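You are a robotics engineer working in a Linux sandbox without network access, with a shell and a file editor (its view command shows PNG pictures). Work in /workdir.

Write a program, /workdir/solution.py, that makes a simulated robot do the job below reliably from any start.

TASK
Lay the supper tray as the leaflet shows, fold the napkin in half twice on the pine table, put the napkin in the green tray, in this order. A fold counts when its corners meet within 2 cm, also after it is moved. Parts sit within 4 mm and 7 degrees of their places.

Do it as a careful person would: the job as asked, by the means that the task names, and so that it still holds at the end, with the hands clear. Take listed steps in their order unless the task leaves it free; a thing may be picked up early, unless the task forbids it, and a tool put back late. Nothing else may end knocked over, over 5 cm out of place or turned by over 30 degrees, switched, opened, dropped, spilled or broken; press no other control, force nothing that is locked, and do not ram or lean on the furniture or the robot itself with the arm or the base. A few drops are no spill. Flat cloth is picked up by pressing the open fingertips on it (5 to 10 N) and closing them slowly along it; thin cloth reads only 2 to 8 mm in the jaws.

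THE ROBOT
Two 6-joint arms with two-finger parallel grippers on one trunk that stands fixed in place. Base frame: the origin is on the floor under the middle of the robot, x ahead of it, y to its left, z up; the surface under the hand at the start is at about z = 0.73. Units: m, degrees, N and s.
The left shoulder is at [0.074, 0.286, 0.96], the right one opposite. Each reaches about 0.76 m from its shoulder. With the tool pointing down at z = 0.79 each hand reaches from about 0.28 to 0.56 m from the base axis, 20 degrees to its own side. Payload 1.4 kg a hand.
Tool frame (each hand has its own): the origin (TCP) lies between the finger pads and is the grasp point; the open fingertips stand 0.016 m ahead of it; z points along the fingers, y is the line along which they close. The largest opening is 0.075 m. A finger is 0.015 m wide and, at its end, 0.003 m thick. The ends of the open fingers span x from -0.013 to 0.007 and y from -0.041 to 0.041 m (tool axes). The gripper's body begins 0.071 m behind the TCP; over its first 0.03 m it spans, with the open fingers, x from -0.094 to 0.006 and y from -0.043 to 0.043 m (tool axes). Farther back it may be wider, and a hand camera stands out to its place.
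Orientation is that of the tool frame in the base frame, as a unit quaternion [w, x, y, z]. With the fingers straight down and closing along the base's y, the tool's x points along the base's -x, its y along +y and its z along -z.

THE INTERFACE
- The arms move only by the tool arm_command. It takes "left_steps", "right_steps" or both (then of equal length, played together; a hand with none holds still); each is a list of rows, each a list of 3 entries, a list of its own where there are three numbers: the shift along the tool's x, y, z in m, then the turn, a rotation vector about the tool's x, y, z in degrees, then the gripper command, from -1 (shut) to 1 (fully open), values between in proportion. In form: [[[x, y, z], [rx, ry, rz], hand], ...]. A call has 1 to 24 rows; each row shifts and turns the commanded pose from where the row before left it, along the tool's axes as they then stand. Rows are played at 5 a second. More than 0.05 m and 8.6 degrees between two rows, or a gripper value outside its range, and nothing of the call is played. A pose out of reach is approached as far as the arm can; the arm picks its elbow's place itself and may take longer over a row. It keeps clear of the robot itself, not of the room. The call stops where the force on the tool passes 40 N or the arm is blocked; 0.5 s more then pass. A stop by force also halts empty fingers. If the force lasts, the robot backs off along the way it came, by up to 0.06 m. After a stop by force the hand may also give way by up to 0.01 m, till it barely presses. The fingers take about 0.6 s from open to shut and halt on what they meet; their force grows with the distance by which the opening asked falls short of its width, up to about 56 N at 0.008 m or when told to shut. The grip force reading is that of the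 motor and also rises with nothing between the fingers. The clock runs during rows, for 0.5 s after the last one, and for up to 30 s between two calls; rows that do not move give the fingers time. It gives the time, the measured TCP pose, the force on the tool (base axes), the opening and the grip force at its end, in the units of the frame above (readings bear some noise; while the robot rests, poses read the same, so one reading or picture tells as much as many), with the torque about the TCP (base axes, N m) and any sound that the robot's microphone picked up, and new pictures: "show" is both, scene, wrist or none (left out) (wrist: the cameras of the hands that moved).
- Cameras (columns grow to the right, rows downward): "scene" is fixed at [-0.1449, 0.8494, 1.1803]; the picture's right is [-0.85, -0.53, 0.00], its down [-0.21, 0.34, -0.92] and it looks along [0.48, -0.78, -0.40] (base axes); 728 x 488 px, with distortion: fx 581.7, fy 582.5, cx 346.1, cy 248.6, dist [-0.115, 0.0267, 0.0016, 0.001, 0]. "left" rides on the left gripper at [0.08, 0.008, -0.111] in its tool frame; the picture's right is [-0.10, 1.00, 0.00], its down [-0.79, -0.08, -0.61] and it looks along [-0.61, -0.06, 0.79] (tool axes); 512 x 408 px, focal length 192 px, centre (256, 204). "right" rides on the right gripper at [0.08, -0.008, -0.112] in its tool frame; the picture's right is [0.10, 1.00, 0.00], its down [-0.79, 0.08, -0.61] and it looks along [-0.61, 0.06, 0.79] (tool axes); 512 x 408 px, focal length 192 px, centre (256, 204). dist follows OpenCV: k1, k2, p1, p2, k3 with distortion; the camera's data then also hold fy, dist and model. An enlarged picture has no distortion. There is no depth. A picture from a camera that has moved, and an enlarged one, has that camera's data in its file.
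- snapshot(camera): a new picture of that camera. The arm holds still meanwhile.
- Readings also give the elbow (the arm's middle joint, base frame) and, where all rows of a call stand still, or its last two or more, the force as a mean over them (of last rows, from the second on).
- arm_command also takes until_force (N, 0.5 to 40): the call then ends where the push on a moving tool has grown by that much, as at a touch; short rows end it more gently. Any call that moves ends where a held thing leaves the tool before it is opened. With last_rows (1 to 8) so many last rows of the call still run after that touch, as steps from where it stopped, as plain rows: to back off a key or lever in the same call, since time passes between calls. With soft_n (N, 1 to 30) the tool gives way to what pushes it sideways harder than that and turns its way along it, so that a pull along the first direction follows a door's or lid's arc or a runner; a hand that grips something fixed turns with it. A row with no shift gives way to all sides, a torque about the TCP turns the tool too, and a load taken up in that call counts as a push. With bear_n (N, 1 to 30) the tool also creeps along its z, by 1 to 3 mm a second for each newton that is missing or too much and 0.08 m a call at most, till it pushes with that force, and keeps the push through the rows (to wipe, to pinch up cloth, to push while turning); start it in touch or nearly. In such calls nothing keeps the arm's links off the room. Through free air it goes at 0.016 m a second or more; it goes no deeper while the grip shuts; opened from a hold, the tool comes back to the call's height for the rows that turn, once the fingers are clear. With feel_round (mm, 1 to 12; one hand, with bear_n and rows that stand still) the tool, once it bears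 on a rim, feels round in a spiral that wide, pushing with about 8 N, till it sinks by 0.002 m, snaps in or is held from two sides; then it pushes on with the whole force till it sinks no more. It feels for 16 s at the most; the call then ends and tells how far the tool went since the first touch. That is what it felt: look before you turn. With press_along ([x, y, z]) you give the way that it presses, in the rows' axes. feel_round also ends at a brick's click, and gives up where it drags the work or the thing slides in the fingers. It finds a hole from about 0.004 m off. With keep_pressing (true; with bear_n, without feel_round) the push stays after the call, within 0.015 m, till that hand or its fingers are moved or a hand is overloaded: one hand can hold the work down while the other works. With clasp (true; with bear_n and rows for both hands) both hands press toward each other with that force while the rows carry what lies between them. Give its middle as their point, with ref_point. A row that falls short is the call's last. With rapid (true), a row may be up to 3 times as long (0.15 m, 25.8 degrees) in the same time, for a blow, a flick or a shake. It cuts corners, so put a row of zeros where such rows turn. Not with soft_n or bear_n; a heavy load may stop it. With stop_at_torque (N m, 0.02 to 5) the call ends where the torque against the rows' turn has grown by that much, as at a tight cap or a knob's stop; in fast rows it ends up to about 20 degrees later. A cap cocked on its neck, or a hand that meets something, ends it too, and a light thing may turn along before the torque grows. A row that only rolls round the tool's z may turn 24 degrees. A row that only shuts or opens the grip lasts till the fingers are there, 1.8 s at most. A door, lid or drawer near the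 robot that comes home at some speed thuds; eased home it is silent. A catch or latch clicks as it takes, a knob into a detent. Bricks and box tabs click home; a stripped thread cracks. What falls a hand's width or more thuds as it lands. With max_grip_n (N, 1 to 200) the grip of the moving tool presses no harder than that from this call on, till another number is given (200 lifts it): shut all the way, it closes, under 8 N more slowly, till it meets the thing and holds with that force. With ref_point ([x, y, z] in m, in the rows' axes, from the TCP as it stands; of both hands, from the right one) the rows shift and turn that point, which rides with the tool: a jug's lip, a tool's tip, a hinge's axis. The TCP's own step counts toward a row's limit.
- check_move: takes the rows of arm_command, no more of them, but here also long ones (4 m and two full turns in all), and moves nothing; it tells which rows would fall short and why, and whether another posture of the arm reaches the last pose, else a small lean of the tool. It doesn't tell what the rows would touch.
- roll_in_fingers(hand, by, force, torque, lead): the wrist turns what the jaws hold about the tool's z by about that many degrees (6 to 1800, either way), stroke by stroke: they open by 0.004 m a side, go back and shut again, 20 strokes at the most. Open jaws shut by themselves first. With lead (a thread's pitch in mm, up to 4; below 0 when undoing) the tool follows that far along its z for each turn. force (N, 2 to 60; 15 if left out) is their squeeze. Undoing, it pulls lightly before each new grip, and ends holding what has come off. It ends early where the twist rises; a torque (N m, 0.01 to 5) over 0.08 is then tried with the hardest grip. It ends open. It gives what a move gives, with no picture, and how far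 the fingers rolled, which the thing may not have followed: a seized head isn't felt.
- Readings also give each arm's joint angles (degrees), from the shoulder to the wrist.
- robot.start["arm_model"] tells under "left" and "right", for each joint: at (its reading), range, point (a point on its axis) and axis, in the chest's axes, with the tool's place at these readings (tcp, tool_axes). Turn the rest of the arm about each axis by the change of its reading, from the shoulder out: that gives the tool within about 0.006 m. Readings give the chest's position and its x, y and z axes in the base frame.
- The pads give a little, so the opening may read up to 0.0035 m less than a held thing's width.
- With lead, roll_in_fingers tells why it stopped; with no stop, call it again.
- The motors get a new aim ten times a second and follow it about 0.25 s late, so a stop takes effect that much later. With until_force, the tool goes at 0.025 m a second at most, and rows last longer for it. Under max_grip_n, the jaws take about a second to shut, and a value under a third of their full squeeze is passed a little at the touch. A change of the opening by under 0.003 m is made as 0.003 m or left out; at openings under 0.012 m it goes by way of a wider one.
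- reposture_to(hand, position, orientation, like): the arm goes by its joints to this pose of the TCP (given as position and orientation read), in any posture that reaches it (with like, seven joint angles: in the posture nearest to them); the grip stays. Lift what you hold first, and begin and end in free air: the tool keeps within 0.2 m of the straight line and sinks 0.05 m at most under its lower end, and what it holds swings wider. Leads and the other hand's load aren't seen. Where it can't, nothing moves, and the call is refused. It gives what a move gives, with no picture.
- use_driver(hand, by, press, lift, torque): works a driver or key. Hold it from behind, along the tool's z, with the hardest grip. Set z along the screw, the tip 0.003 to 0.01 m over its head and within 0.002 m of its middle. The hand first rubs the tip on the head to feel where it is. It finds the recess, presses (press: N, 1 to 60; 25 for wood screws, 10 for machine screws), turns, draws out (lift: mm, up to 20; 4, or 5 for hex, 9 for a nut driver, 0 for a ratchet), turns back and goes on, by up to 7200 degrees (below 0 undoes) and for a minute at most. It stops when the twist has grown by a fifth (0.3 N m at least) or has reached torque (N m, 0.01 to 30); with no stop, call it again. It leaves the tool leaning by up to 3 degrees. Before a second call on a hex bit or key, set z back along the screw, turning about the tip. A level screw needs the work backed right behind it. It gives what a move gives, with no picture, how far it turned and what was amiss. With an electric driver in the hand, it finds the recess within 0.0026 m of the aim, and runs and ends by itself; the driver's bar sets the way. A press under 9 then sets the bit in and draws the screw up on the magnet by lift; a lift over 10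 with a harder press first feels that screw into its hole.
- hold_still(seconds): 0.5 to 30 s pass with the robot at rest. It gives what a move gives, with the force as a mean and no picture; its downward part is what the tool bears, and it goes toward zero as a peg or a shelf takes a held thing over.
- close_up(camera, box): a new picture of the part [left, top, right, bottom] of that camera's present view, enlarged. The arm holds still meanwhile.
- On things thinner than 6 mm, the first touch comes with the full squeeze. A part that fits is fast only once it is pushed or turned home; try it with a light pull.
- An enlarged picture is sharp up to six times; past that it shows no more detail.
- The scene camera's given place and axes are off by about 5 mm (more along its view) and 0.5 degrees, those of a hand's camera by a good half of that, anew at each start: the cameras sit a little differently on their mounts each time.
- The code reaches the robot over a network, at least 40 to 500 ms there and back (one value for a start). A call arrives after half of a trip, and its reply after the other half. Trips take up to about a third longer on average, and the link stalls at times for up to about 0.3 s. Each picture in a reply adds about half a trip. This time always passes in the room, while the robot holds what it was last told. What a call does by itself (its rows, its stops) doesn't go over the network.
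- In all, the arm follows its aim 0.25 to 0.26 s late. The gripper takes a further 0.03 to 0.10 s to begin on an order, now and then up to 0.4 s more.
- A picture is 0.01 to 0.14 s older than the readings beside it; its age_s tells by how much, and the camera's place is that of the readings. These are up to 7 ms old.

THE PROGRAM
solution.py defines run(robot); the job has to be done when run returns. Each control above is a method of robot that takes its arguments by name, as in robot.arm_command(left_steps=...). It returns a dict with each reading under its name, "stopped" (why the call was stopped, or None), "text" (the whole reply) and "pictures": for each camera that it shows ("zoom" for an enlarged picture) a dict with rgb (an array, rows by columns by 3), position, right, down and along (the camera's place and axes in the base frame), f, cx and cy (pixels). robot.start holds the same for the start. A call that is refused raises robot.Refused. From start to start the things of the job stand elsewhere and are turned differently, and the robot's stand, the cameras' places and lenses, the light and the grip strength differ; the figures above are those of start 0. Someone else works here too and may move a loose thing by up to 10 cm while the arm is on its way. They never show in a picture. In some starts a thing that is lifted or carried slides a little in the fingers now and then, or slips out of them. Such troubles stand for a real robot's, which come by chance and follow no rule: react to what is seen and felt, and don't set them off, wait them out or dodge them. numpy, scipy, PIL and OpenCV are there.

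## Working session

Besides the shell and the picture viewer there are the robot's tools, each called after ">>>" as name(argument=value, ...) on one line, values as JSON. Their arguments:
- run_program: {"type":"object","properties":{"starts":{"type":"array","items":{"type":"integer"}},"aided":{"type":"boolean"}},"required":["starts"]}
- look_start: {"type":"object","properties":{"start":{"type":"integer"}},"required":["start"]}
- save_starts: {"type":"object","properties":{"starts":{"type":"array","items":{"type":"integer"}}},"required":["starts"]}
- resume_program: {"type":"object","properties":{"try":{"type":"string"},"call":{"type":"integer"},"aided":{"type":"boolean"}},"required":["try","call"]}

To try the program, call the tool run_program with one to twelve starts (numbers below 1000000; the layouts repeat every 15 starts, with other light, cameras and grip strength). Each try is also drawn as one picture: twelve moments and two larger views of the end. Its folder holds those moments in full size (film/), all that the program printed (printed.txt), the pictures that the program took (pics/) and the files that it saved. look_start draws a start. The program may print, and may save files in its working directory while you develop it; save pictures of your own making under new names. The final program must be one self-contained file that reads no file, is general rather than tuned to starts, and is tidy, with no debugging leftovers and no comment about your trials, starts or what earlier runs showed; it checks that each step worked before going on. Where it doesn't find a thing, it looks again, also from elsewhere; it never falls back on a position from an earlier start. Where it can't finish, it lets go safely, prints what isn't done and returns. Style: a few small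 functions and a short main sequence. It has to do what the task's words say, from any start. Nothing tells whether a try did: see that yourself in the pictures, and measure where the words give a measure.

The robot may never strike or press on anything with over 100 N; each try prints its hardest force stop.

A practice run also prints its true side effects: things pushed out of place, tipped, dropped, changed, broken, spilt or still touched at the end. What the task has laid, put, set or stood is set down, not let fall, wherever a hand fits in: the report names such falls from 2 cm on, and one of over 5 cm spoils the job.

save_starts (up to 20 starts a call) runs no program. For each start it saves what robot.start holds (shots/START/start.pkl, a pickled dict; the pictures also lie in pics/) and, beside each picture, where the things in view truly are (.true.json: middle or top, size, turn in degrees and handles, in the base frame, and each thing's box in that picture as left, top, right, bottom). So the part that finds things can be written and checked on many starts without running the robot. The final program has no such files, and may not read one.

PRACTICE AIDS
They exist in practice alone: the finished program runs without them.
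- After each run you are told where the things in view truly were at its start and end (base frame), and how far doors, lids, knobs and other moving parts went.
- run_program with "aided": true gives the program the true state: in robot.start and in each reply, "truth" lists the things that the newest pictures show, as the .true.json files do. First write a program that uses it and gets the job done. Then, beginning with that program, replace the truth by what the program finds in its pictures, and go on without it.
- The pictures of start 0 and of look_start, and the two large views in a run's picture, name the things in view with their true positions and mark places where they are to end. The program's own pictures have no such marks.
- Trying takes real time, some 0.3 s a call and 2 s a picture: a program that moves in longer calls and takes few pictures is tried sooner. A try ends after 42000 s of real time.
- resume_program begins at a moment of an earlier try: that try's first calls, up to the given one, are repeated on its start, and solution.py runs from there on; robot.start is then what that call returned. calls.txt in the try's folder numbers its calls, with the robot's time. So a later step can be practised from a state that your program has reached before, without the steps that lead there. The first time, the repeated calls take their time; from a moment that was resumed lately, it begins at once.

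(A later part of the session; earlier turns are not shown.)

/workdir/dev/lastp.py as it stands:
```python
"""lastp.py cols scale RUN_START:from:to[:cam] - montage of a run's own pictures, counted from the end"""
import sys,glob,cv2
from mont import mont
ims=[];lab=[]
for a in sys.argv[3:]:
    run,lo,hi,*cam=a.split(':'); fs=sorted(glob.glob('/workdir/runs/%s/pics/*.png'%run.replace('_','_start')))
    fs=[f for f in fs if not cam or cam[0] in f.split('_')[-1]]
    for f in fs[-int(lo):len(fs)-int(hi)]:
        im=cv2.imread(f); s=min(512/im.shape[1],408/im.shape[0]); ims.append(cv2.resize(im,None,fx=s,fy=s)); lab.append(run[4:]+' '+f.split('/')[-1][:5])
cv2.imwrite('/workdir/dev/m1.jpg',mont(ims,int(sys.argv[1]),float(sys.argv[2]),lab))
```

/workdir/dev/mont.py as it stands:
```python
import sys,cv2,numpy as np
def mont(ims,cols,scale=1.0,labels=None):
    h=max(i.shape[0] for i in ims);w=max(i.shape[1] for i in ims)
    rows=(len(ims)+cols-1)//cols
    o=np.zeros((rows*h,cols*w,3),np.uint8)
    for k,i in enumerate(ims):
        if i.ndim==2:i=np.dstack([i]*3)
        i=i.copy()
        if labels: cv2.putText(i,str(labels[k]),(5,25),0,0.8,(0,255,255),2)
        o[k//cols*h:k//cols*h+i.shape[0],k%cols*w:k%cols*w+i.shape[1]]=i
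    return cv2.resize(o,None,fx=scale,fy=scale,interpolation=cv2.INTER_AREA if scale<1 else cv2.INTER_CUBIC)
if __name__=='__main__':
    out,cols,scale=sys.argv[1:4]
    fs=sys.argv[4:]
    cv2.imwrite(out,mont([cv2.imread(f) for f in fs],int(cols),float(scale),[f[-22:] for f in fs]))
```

>>> run_program(starts=[756,757,758,759,760,761,762,763,764,765,766,767])

```text
start 756: the program ran to its end; ended at 457 s after 315 calls; force stops 0; side effects: none; picture: runs/143_start756/film.png
truly, at the start (base frame, m): rice bowl middle [0.517, -0.218, 0.757], turned -164.0 degrees; relish dish middle [0.717, -0.376, 0.743], turned 162.0 degrees; tea cup middle [0.495, -0.363, 0.759], turned 15.0 degrees; long chopstick middle [0.286, -0.032, 0.747], turned 96.0 degrees; long chopstick middle [0.324, -0.028, 0.747], turned 96.0 degrees; napkin middle [0.481, -0.026, 0.74], its own corners [[0.608, -0.142, 0.731], [0.602, 0.091, 0.731], [0.378, 0.108, 0.731], [0.386, -0.133, 0.731]], 55% lying open; pine table top [0.598, -0.06, 0.73], turned 90.0 degrees; basket top [0.439, 0.25, 0.735], turned -102.0 degrees; chopstick stand middle [0.305, -0.03, 0.736], turned -84.0 degrees; supper tray middle [0.333, -0.335, 0.742], turned -90.0 degrees; green tray middle [0.439, 0.25, 0.745], turned -102.0 degrees
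truly, at the end (base frame, m): rice bowl middle [0.356, -0.257, 0.762], turned -161.0 degrees; relish dish middle [0.362, -0.351, 0.748], turned -153.0 degrees; tea cup middle [0.363, -0.429, 0.764], turned 19.0 degrees; long chopstick middle [0.271, -0.336, 0.753], turned 90.0 degrees; long chopstick middle [0.28, -0.335, 0.753], turned 90.0 degrees; napkin middle [0.435, 0.261, 0.739], its own corners [[0.502, 0.173, 0.736], [0.507, 0.175, 0.737], [0.506, 0.183, 0.738], [0.493, 0.181, 0.736]], 27% lying open; pine table top [0.598, -0.06, 0.73], turned 90.0 degrees; basket top [0.439, 0.25, 0.735], turned -102.0 degrees; chopstick stand middle [0.305, -0.03, 0.736], turned -84.0 degrees; supper tray middle [0.333, -0.335, 0.742], turned -90.0 degrees; green tray middle [0.439, 0.25, 0.745], turned -102.0 degrees
Trying the first fold again: the napkin is rucked

start 757: the program ran to its end; ended at 448 s after 303 calls; force stops 0; side effects: none; picture: runs/143_start757/film.png
truly, at the start (base frame, m): rice bowl middle [0.62, -0.2, 0.757], turned -170.0 degrees; relish dish middle [0.544, -0.357, 0.743], turned 109.0 degrees; tea cup middle [0.695, -0.385, 0.759], turned 22.0 degrees; long chopstick middle [0.29, 0.008, 0.747], turned 87.0 degrees; long chopstick middle [0.328, 0.005, 0.747], turned 87.0 degrees; napkin middle [0.507, 0.036, 0.731], its own corners [[0.673, -0.132, 0.731], [0.672, 0.191, 0.731], [0.351, 0.195, 0.735], [0.35, -0.124, 0.731]], 100% lying open; pine table top [0.648, -0.01, 0.73], turned 90.0 degrees; basket top [0.482, 0.301, 0.735], turned -89.0 degrees; chopstick stand middle [0.309, 0.006, 0.736], turned -93.0 degrees; supper tray middle [0.383, -0.285, 0.742], turned -90.0 degrees; green tray middle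 [0.482, 0.301, 0.745], turned -89.0 degrees
truly, at the end (base frame, m): rice bowl middle [0.405, -0.208, 0.762], turned -168.0 degrees; relish dish middle [0.413, -0.303, 0.748], turned 110.0 degrees; tea cup middle [0.412, -0.378, 0.764], turned 22.0 degrees; long chopstick middle [0.322, -0.285, 0.753], turned 90.0 degrees; long chopstick middle [0.331, -0.286, 0.753], turned 90.0 degrees; napkin middle [0.483, 0.303, 0.739], its own corners [[0.562, 0.225, 0.737], [0.563, 0.229, 0.737], [0.564, 0.237, 0.738], [0.56, 0.232, 0.736]], 26% lying open; pine table top [0.648, -0.01, 0.73], turned 90.0 degrees; basket top [0.482, 0.301, 0.735], turned -89.0 degrees; supper tray middle [0.383, -0.285, 0.742], turned -90.0 degrees; chopstick stand middle [0.309, 0.006, 0.736], turned -93.0 degrees; green tray middle [0.482, 0.301, 0.745], turned -89.0 degrees
Trying the tea cup again: the tea cup is no longer there

start 758: the program ran to its end; ended at 485 s after 283 calls; force stops 0; side effects: none; picture: runs/143_start758/film.png
truly, at the start (base frame, m): rice bowl middle [0.533, -0.195, 0.757], turned -135.0 degrees; relish dish middle [0.445, -0.322, 0.743], turned 145.0 degrees; tea cup middle [0.55, -0.338, 0.759], turned -26.0 degrees; long chopstick middle [0.235, 0.055, 0.747], turned 88.0 degrees; long chopstick middle [0.273, 0.053, 0.747], turned 88.0 degrees; napkin middle [0.487, 0.024, 0.731], its own corners [[0.653, -0.145, 0.731], [0.654, 0.178, 0.731], [0.331, 0.186, 0.731], [0.33, -0.137, 0.731]], 100% lying open; pine table top [0.548, -0.01, 0.73], turned 90.0 degrees; basket top [0.354, 0.319, 0.735], turned -100.0 degrees; chopstick stand middle [0.254, 0.054, 0.736], turned -92.0 degrees; supper tray middle [0.283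, -0.285, 0.742], turned -90.0 degrees; green tray middle [0.354, 0.319, 0.745], turned -100.0 degrees; supper tray leaflet middle [0.761, -0.09, 0.863], turned -81.0 degrees
truly, at the end (base frame, m): rice bowl middle [0.305, -0.208, 0.762], turned -136.0 degrees; relish dish middle [0.313, -0.302, 0.748], turned 145.0 degrees; tea cup middle [0.315, -0.38, 0.764], turned -26.0 degrees; long chopstick middle [0.221, -0.286, 0.753], turned 90.0 degrees; long chopstick middle [0.232, -0.287, 0.753], turned 90.0 degrees; napkin middle [0.363, 0.32, 0.738], its own corners [[0.43, 0.225, 0.736], [0.424, 0.228, 0.737], [0.427, 0.241, 0.739], [0.429, 0.236, 0.736]], 27% lying open; pine table top [0.548, -0.01, 0.73], turned 90.0 degrees; basket top [0.354, 0.319, 0.735], turned -100.0 degrees; chopstick stand middle [0.254, 0.054, 0.736], turned -92.0 degrees; green tray middle [0.354, 0.319, 0.745], turned -100.0 degrees; supper tray middle [0.283, -0.285, 0.742], turned -90.0 degrees

start 759: the program ran to its end; ended at 413 s after 289 calls; force stops 0; side effects: none; picture: runs/143_start759/film.png
truly, at the start (base frame, m): rice bowl middle [0.616, -0.17, 0.757], turned 131.0 degrees; relish dish middle [0.693, -0.307, 0.743], turned 80.0 degrees; tea cup middle [0.561, -0.358, 0.759], turned -165.0 degrees; long chopstick middle [0.319, 0.01, 0.747], turned 93.0 degrees; long chopstick middle [0.357, 0.012, 0.747], turned 93.0 degrees; napkin middle [0.54, 0.046, 0.732], its own corners [[0.688, -0.137, 0.731], [0.719, 0.184, 0.731], [0.404, 0.191, 0.768], [0.368, -0.093, 0.734]], 100% lying open; pine table top [0.648, -0.01, 0.73], turned 90.0 degrees; basket top [0.452, 0.296, 0.735], turned -90.0 degrees; chopstick stand middle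 [0.338, 0.011, 0.736], turned -87.0 degrees; supper tray middle [0.383, -0.285, 0.742], turned -90.0 degrees; green tray middle [0.452, 0.296, 0.745], turned -90.0 degrees
truly, at the end (base frame, m): rice bowl middle [0.406, -0.207, 0.762], turned 133.0 degrees; relish dish middle [0.413, -0.305, 0.748], turned 171.0 degrees; tea cup middle [0.413, -0.381, 0.764], turned -164.0 degrees; long chopstick middle [0.322, -0.286, 0.753], turned 90.0 degrees; long chopstick middle [0.331, -0.286, 0.753], turned 90.0 degrees; napkin middle [0.448, 0.293, 0.738], its own corners [[0.531, 0.213, 0.736], [0.528, 0.215, 0.737], [0.526, 0.226, 0.739], [0.524, 0.222, 0.736]], 27% lying open; pine table top [0.648, -0.01, 0.73], turned 90.0 degrees; basket top [0.452, 0.296, 0.735], turned -90.0 degrees; chopstick stand middle [0.338, 0.011, 0.736], turned -87.0 degrees; supper tray middle [0.383, -0.285, 0.742], turned -90.0 degrees; green tray middle [0.452, 0.296, 0.745], turned -90.0 degrees

start 760: the program ran to its end; ended at 424 s after 304 calls; force stops 0; side effects: none; picture: runs/143_start760/film.png
truly, at the start (base frame, m): rice bowl middle [0.601, -0.277, 0.757], turned 127.0 degrees; relish dish middle [0.547, -0.458, 0.743], turned 118.0 degrees; tea cup middle [0.65, -0.457, 0.759], turned 7.0 degrees; long chopstick middle [0.338, -0.084, 0.747], turned 94.0 degrees; long chopstick middle [0.376, -0.081, 0.747], turned 94.0 degrees; napkin middle [0.521, -0.045, 0.735], its own corners [[0.669, -0.227, 0.731], [0.698, 0.095, 0.731], [0.385, 0.123, 0.751], [0.356, -0.188, 0.741]], 100% lying open; pine table top [0.648, -0.11, 0.73], turned 90.0 degrees; basket top [0.413, 0.197, 0.735], turned -92.0 degrees; chopstick stand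 middle [0.357, -0.082, 0.736], turned -86.0 degrees; supper tray middle [0.383, -0.385, 0.742], turned -90.0 degrees; green tray middle [0.413, 0.197, 0.745], turned -92.0 degrees
truly, at the end (base frame, m): rice bowl middle [0.406, -0.307, 0.762], turned 131.0 degrees; relish dish middle [0.414, -0.403, 0.748], turned 103.0 degrees; tea cup middle [0.412, -0.479, 0.764], turned -9.0 degrees; long chopstick middle [0.321, -0.386, 0.753], turned 90.0 degrees; long chopstick middle [0.331, -0.386, 0.753], turned 90.0 degrees; napkin middle [0.407, 0.205, 0.738], its own corners [[0.485, 0.124, 0.737], [0.483, 0.126, 0.738], [0.484, 0.136, 0.739], [0.484, 0.132, 0.736]], 27% lying open; pine table top [0.648, -0.11, 0.73], turned 90.0 degrees; basket top [0.413, 0.197, 0.735], turned -92.0 degrees; chopstick stand middle [0.357, -0.082, 0.736], turned -86.0 degrees; green tray middle [0.413, 0.197, 0.745], turned -92.0 degrees; supper tray middle [0.383, -0.385, 0.742], turned -90.0 degrees

start 761: the program ran to its end; ended at 454 s after 305 calls; force stops 0; side effects: none; picture: runs/143_start761/film.png
truly, at the start (base frame, m): rice bowl middle [0.57, -0.18, 0.757], turned -69.0 degrees; relish dish middle [0.514, -0.416, 0.743], turned 4.0 degrees; tea cup middle [0.516, -0.33, 0.759], turned -162.0 degrees; long chopstick middle [0.223, 0.01, 0.747], turned 101.0 degrees; long chopstick middle [0.26, 0.017, 0.747], turned 101.0 degrees; napkin middle [0.452, 0.048, 0.73], its own corners [[0.608, -0.129, 0.731], [0.627, 0.193, 0.731], [0.305, 0.218, 0.731], [0.286, -0.104, 0.731]], 100% lying open; pine table top [0.548, -0.01, 0.73], turned 90.0 degrees; basket top [0.296, 0.334, 0.735], turned -92.0 degrees; chopstick stand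 middle [0.242, 0.013, 0.736], turned -79.0 degrees; supper tray middle [0.283, -0.285, 0.742], turned -90.0 degrees; green tray middle [0.296, 0.334, 0.745], turned -92.0 degrees
truly, at the end (base frame, m): rice bowl middle [0.306, -0.208, 0.762], turned -67.0 degrees; relish dish middle [0.313, -0.303, 0.748], turned -71.0 degrees; tea cup middle [0.314, -0.378, 0.764], turned 175.0 degrees; long chopstick middle [0.221, -0.285, 0.753], turned 90.0 degrees; long chopstick middle [0.232, -0.286, 0.753], turned 90.0 degrees; napkin middle [0.284, 0.341, 0.739], its own corners [[0.358, 0.257, 0.736], [0.361, 0.261, 0.737], [0.36, 0.269, 0.738], [0.352, 0.265, 0.736]], 26% lying open; pine table top [0.548, -0.01, 0.73], turned 90.0 degrees; basket top [0.296, 0.334, 0.735], turned -92.0 degrees; chopstick stand middle [0.242, 0.013, 0.736], turned -79.0 degrees; green tray middle [0.296, 0.334, 0.745], turned -92.0 degrees; supper tray middle [0.283, -0.285, 0.742], turned -90.0 degrees

start 762: the program ran to its end; ended at 417 s after 307 calls; force stops 0; side effects: none; picture: runs/143_start762/film.png
truly, at the start (base frame, m): rice bowl middle [0.494, -0.279, 0.757], turned 98.0 degrees; relish dish middle [0.625, -0.34, 0.743], turned -23.0 degrees; tea cup middle [0.429, -0.463, 0.759], turned -127.0 degrees; long chopstick middle [0.204, -0.093, 0.747], turned 101.0 degrees; long chopstick middle [0.241, -0.086, 0.747], turned 101.0 degrees; napkin middle [0.46, -0.045, 0.733], its own corners [[0.608, -0.227, 0.731], [0.638, 0.094, 0.731], [0.33, 0.125, 0.761], [0.288, -0.188, 0.731]], 100% lying open; pine table top [0.548, -0.11, 0.73], turned 90.0 degrees; basket top [0.413, 0.203, 0.735], turned -70.0 degrees; chopstick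 stand middle [0.222, -0.09, 0.736], turned -79.0 degrees; supper tray middle [0.283, -0.385, 0.742], turned -90.0 degrees; green tray middle [0.413, 0.203, 0.745], turned -70.0 degrees
truly, at the end (base frame, m): rice bowl middle [0.306, -0.307, 0.762], turned 99.0 degrees; relish dish middle [0.313, -0.403, 0.748], turned -83.0 degrees; tea cup middle [0.312, -0.478, 0.764], turned -128.0 degrees; long chopstick middle [0.221, -0.385, 0.753], turned 90.0 degrees; long chopstick middle [0.231, -0.385, 0.753], turned 90.0 degrees; napkin middle [0.408, 0.203, 0.738], its own corners [[0.509, 0.154, 0.736], [0.509, 0.158, 0.737], [0.505, 0.163, 0.739], [0.502, 0.16, 0.736]], 27% lying open; pine table top [0.548, -0.11, 0.73], turned 90.0 degrees; basket top [0.413, 0.203, 0.735], turned -70.0 degrees; supper tray middle [0.283, -0.385, 0.742], turned -90.0 degrees; chopstick stand middle [0.222, -0.09, 0.736], turned -79.0 degrees; green tray middle [0.413, 0.203, 0.745], turned -70.0 degrees

start 763: the program ran to its end; ended at 424 s after 362 calls; force stops 0; side effects: none; picture: runs/143_start763/film.png
truly, at the start (base frame, m): rice bowl middle [0.527, -0.175, 0.757], turned 95.0 degrees; relish dish middle [0.569, -0.304, 0.743], turned 71.0 degrees; tea cup middle [0.519, -0.417, 0.759], turned -30.0 degrees; long chopstick middle [0.225, 0.083, 0.747], turned 114.0 degrees; long chopstick middle [0.26, 0.098, 0.747], turned 114.0 degrees; napkin middle [0.453, 0.034, 0.731], its own corners [[0.646, -0.102, 0.731], [0.589, 0.216, 0.731], [0.271, 0.164, 0.731], [0.328, -0.147, 0.741]], 100% lying open; pine table top [0.548, -0.01, 0.73], turned 90.0 degrees; basket top [0.353, 0.321, 0.735], turned -91.0 degrees; chopstick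 stand middle [0.242, 0.091, 0.736], turned -66.0 degrees; supper tray middle [0.283, -0.285, 0.742], turned -90.0 degrees; green tray middle [0.353, 0.321, 0.745], turned -91.0 degrees
truly, at the end (base frame, m): rice bowl middle [0.306, -0.207, 0.762], turned 96.0 degrees; relish dish middle [0.313, -0.301, 0.748], turned 86.0 degrees; tea cup middle [0.314, -0.378, 0.764], turned -29.0 degrees; long chopstick middle [0.22, -0.286, 0.753], turned 90.0 degrees; long chopstick middle [0.232, -0.285, 0.753], turned 90.0 degrees; napkin middle [0.356, 0.314, 0.738], its own corners [[0.432, 0.237, 0.737], [0.426, 0.22, 0.736], [0.433, 0.244, 0.738], [0.427, 0.242, 0.736]], 27% lying open; pine table top [0.548, -0.01, 0.73], turned 90.0 degrees; basket top [0.353, 0.321, 0.735], turned -91.0 degrees; chopstick stand middle [0.242, 0.091, 0.736], turned -66.0 degrees; supper tray middle [0.283, -0.285, 0.742], turned -90.0 degrees; green tray middle [0.353, 0.321, 0.745], turned -91.0 degrees

start 764: the program ran to its end; ended at 409 s after 297 calls; force stops 0; side effects: none; picture: runs/143_start764/film.png
truly, at the start (base frame, m): rice bowl middle [0.632, -0.486, 0.757], turned 58.0 degrees; relish dish middle [0.623, -0.267, 0.743], turned 57.0 degrees; tea cup middle [0.487, -0.494, 0.759], turned -146.0 degrees; long chopstick middle [0.266, -0.039, 0.747], turned 115.0 degrees; long chopstick middle [0.301, -0.023, 0.747], turned 115.0 degrees; napkin middle [0.518, -0.054, 0.731], its own corners [[0.684, -0.222, 0.731], [0.684, 0.1, 0.731], [0.365, 0.099, 0.753], [0.362, -0.216, 0.731]], 100% lying open; pine table top [0.598, -0.11, 0.73], turned 90.0 degrees; basket top [0.373, 0.207, 0.735], turned -82.0 degrees; chopstick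 stand middle [0.284, -0.031, 0.736], turned -65.0 degrees; green tray middle [0.373, 0.207, 0.745], turned -82.0 degrees; supper tray middle [0.333, -0.385, 0.742], turned -90.0 degrees
truly, at the end (base frame, m): rice bowl middle [0.356, -0.307, 0.762], turned 60.0 degrees; relish dish middle [0.362, -0.403, 0.748], turned -22.0 degrees; tea cup middle [0.361, -0.478, 0.764], turned -131.0 degrees; long chopstick middle [0.271, -0.385, 0.753], turned 90.0 degrees; long chopstick middle [0.282, -0.385, 0.753], turned 90.0 degrees; napkin middle [0.365, 0.216, 0.739], its own corners [[0.45, 0.145, 0.737], [0.451, 0.149, 0.737], [0.451, 0.157, 0.738], [0.447, 0.151, 0.736]], 27% lying open; pine table top [0.598, -0.11, 0.73], turned 90.0 degrees; basket top [0.373, 0.207, 0.735], turned -82.0 degrees; chopstick stand middle [0.284, -0.031, 0.736], turned -65.0 degrees; supper tray middle [0.333, -0.385, 0.742], turned -90.0 degrees; green tray middle [0.373, 0.207, 0.745], turned -82.0 degrees

start 765: the program ran to its end; ended at 428 s after 276 calls; force stops 0; side effects: none; picture: runs/143_start765/film.png
truly, at the start (base frame, m): rice bowl middle [0.555, -0.229, 0.757], turned 175.0 degrees; relish dish middle [0.62, -0.396, 0.743], turned 120.0 degrees; tea cup middle [0.498, -0.352, 0.759], turned 41.0 degrees; long chopstick middle [0.271, 0.068, 0.747], turned 75.0 degrees; long chopstick middle [0.308, 0.058, 0.747], turned 75.0 degrees; napkin middle [0.53, 0.02, 0.73], its own corners [[0.693, -0.151, 0.731], [0.698, 0.172, 0.731], [0.376, 0.184, 0.731], [0.37, -0.138, 0.731]], 100% lying open; pine table top [0.598, -0.01, 0.73], turned 90.0 degrees; basket top [0.486, 0.309, 0.735], turned -77.0 degrees; chopstick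 stand middle [0.29, 0.063, 0.736], turned -105.0 degrees; supper tray middle [0.333, -0.285, 0.742], turned -90.0 degrees; green tray middle [0.486, 0.309, 0.745], turned -77.0 degrees
truly, at the end (base frame, m): rice bowl middle [0.356, -0.207, 0.762], turned 177.0 degrees; relish dish middle [0.364, -0.303, 0.748], turned -165.0 degrees; tea cup middle [0.364, -0.378, 0.764], turned 41.0 degrees; long chopstick middle [0.282, -0.287, 0.753], turned 90.0 degrees; long chopstick middle [0.273, -0.286, 0.752], turned 90.0 degrees; napkin middle [0.474, 0.315, 0.739], its own corners [[0.567, 0.256, 0.737], [0.53, 0.264, 0.738], [0.569, 0.269, 0.747], [0.564, 0.264, 0.736]], 27% lying open; pine table top [0.598, -0.01, 0.73], turned 90.0 degrees; basket top [0.486, 0.309, 0.735], turned -77.0 degrees; chopstick stand middle [0.29, 0.063, 0.736], turned -105.0 degrees; supper tray middle [0.333, -0.285, 0.742], turned -90.0 degrees; green tray middle [0.486, 0.309, 0.745], turned -77.0 degrees

start 766: the program ran to its end; ended at 437 s after 294 calls; force stops 0; side effects: none; picture: runs/143_start766/film.png
truly, at the start (base frame, m): rice bowl middle [0.477, -0.196, 0.757], turned 130.0 degrees; relish dish middle [0.606, -0.365, 0.743], turned -120.0 degrees; tea cup middle [0.466, -0.363, 0.759], turned 29.0 degrees; long chopstick middle [0.221, 0.05, 0.747], turned 74.0 degrees; long chopstick middle [0.257, 0.04, 0.747], turned 74.0 degrees; napkin middle [0.42, 0.042, 0.734], its own corners [[0.575, -0.134, 0.731], [0.593, 0.187, 0.731], [0.283, 0.211, 0.759], [0.253, -0.107, 0.731]], 100% lying open; pine table top [0.548, -0.01, 0.73], turned 90.0 degrees; basket top [0.294, 0.297, 0.735], turned -102.0 degrees; chopstick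 stand middle [0.239, 0.045, 0.736], turned -106.0 degrees; supper tray middle [0.283, -0.285, 0.742], turned -90.0 degrees; green tray middle [0.294, 0.297, 0.745], turned -102.0 degrees
truly, at the end (base frame, m): rice bowl middle [0.306, -0.208, 0.762], turned 131.0 degrees; relish dish middle [0.312, -0.303, 0.748], turned -165.0 degrees; tea cup middle [0.315, -0.379, 0.764], turned 29.0 degrees; long chopstick middle [0.232, -0.286, 0.753], turned 90.0 degrees; long chopstick middle [0.222, -0.285, 0.753], turned 90.0 degrees; napkin middle [0.296, 0.295, 0.738], its own corners [[0.366, 0.206, 0.737], [0.366, 0.209, 0.738], [0.365, 0.218, 0.739], [0.364, 0.216, 0.736]], 27% lying open; pine table top [0.548, -0.01, 0.73], turned 90.0 degrees; basket top [0.294, 0.297, 0.735], turned -102.0 degrees; chopstick stand middle [0.239, 0.045, 0.736], turned -106.0 degrees; green tray middle [0.294, 0.297, 0.745], turned -102.0 degrees; supper tray middle [0.283, -0.285, 0.742], turned -90.0 degrees

start 767: the program ran to its end; ended at 568 s after 337 calls; force stops 0; side effects: none; picture: runs/143_start767/film.png
truly, at the start (base frame, m): rice bowl middle [0.527, -0.211, 0.757], turned 98.0 degrees; relish dish middle [0.48, -0.416, 0.743], turned 88.0 degrees; tea cup middle [0.563, -0.382, 0.759], turned 96.0 degrees; long chopstick middle [0.27, -0.046, 0.747], turned 100.0 degrees; long chopstick middle [0.308, -0.04, 0.747], turned 100.0 degrees; napkin middle [0.457, 0.002, 0.736], its own corners [[0.628, -0.159, 0.731], [0.611, 0.164, 0.732], [0.297, 0.149, 0.75], [0.314, -0.163, 0.755]], 98% lying open; pine table top [0.598, -0.06, 0.73], turned 90.0 degrees; basket top [0.368, 0.228, 0.735], turned -87.0 degrees; chopstick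 stand middle [0.289, -0.043, 0.736], turned -80.0 degrees; supper tray middle [0.333, -0.335, 0.742], turned -90.0 degrees; green tray middle [0.368, 0.228, 0.745], turned -87.0 degrees
truly, at the end (base frame, m): rice bowl middle [0.356, -0.257, 0.762], turned 100.0 degrees; relish dish middle [0.363, -0.352, 0.748], turned 89.0 degrees; tea cup middle [0.363, -0.431, 0.764], turned 97.0 degrees; long chopstick middle [0.273, -0.334, 0.753], turned 90.0 degrees; long chopstick middle [0.282, -0.335, 0.753], turned 90.0 degrees; napkin middle [0.36, 0.248, 0.738], its own corners [[0.45, 0.176, 0.736], [0.448, 0.179, 0.737], [0.444, 0.191, 0.739], [0.442, 0.189, 0.736]], 27% lying open; pine table top [0.598, -0.06, 0.73], turned 90.0 degrees; basket top [0.366, 0.249, 0.735], turned -87.0 degrees; green tray middle [0.366, 0.249, 0.745], turned -87.0 degrees; chopstick stand middle [0.289, -0.043, 0.736], turned -80.0 degrees; supper tray middle [0.333, -0.335, 0.742], turned -90.0 degrees
Trying the tea cup again: the tea cup is no longer there
Trying the first fold again: its middle line was missed
Trying the first fold again: its middle line was missed
```

```bash
cd /workdir/dev; python3 lastp.py 7 0.52 143_763:21:0 143_765:21:0
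```

```text
(no output)
```

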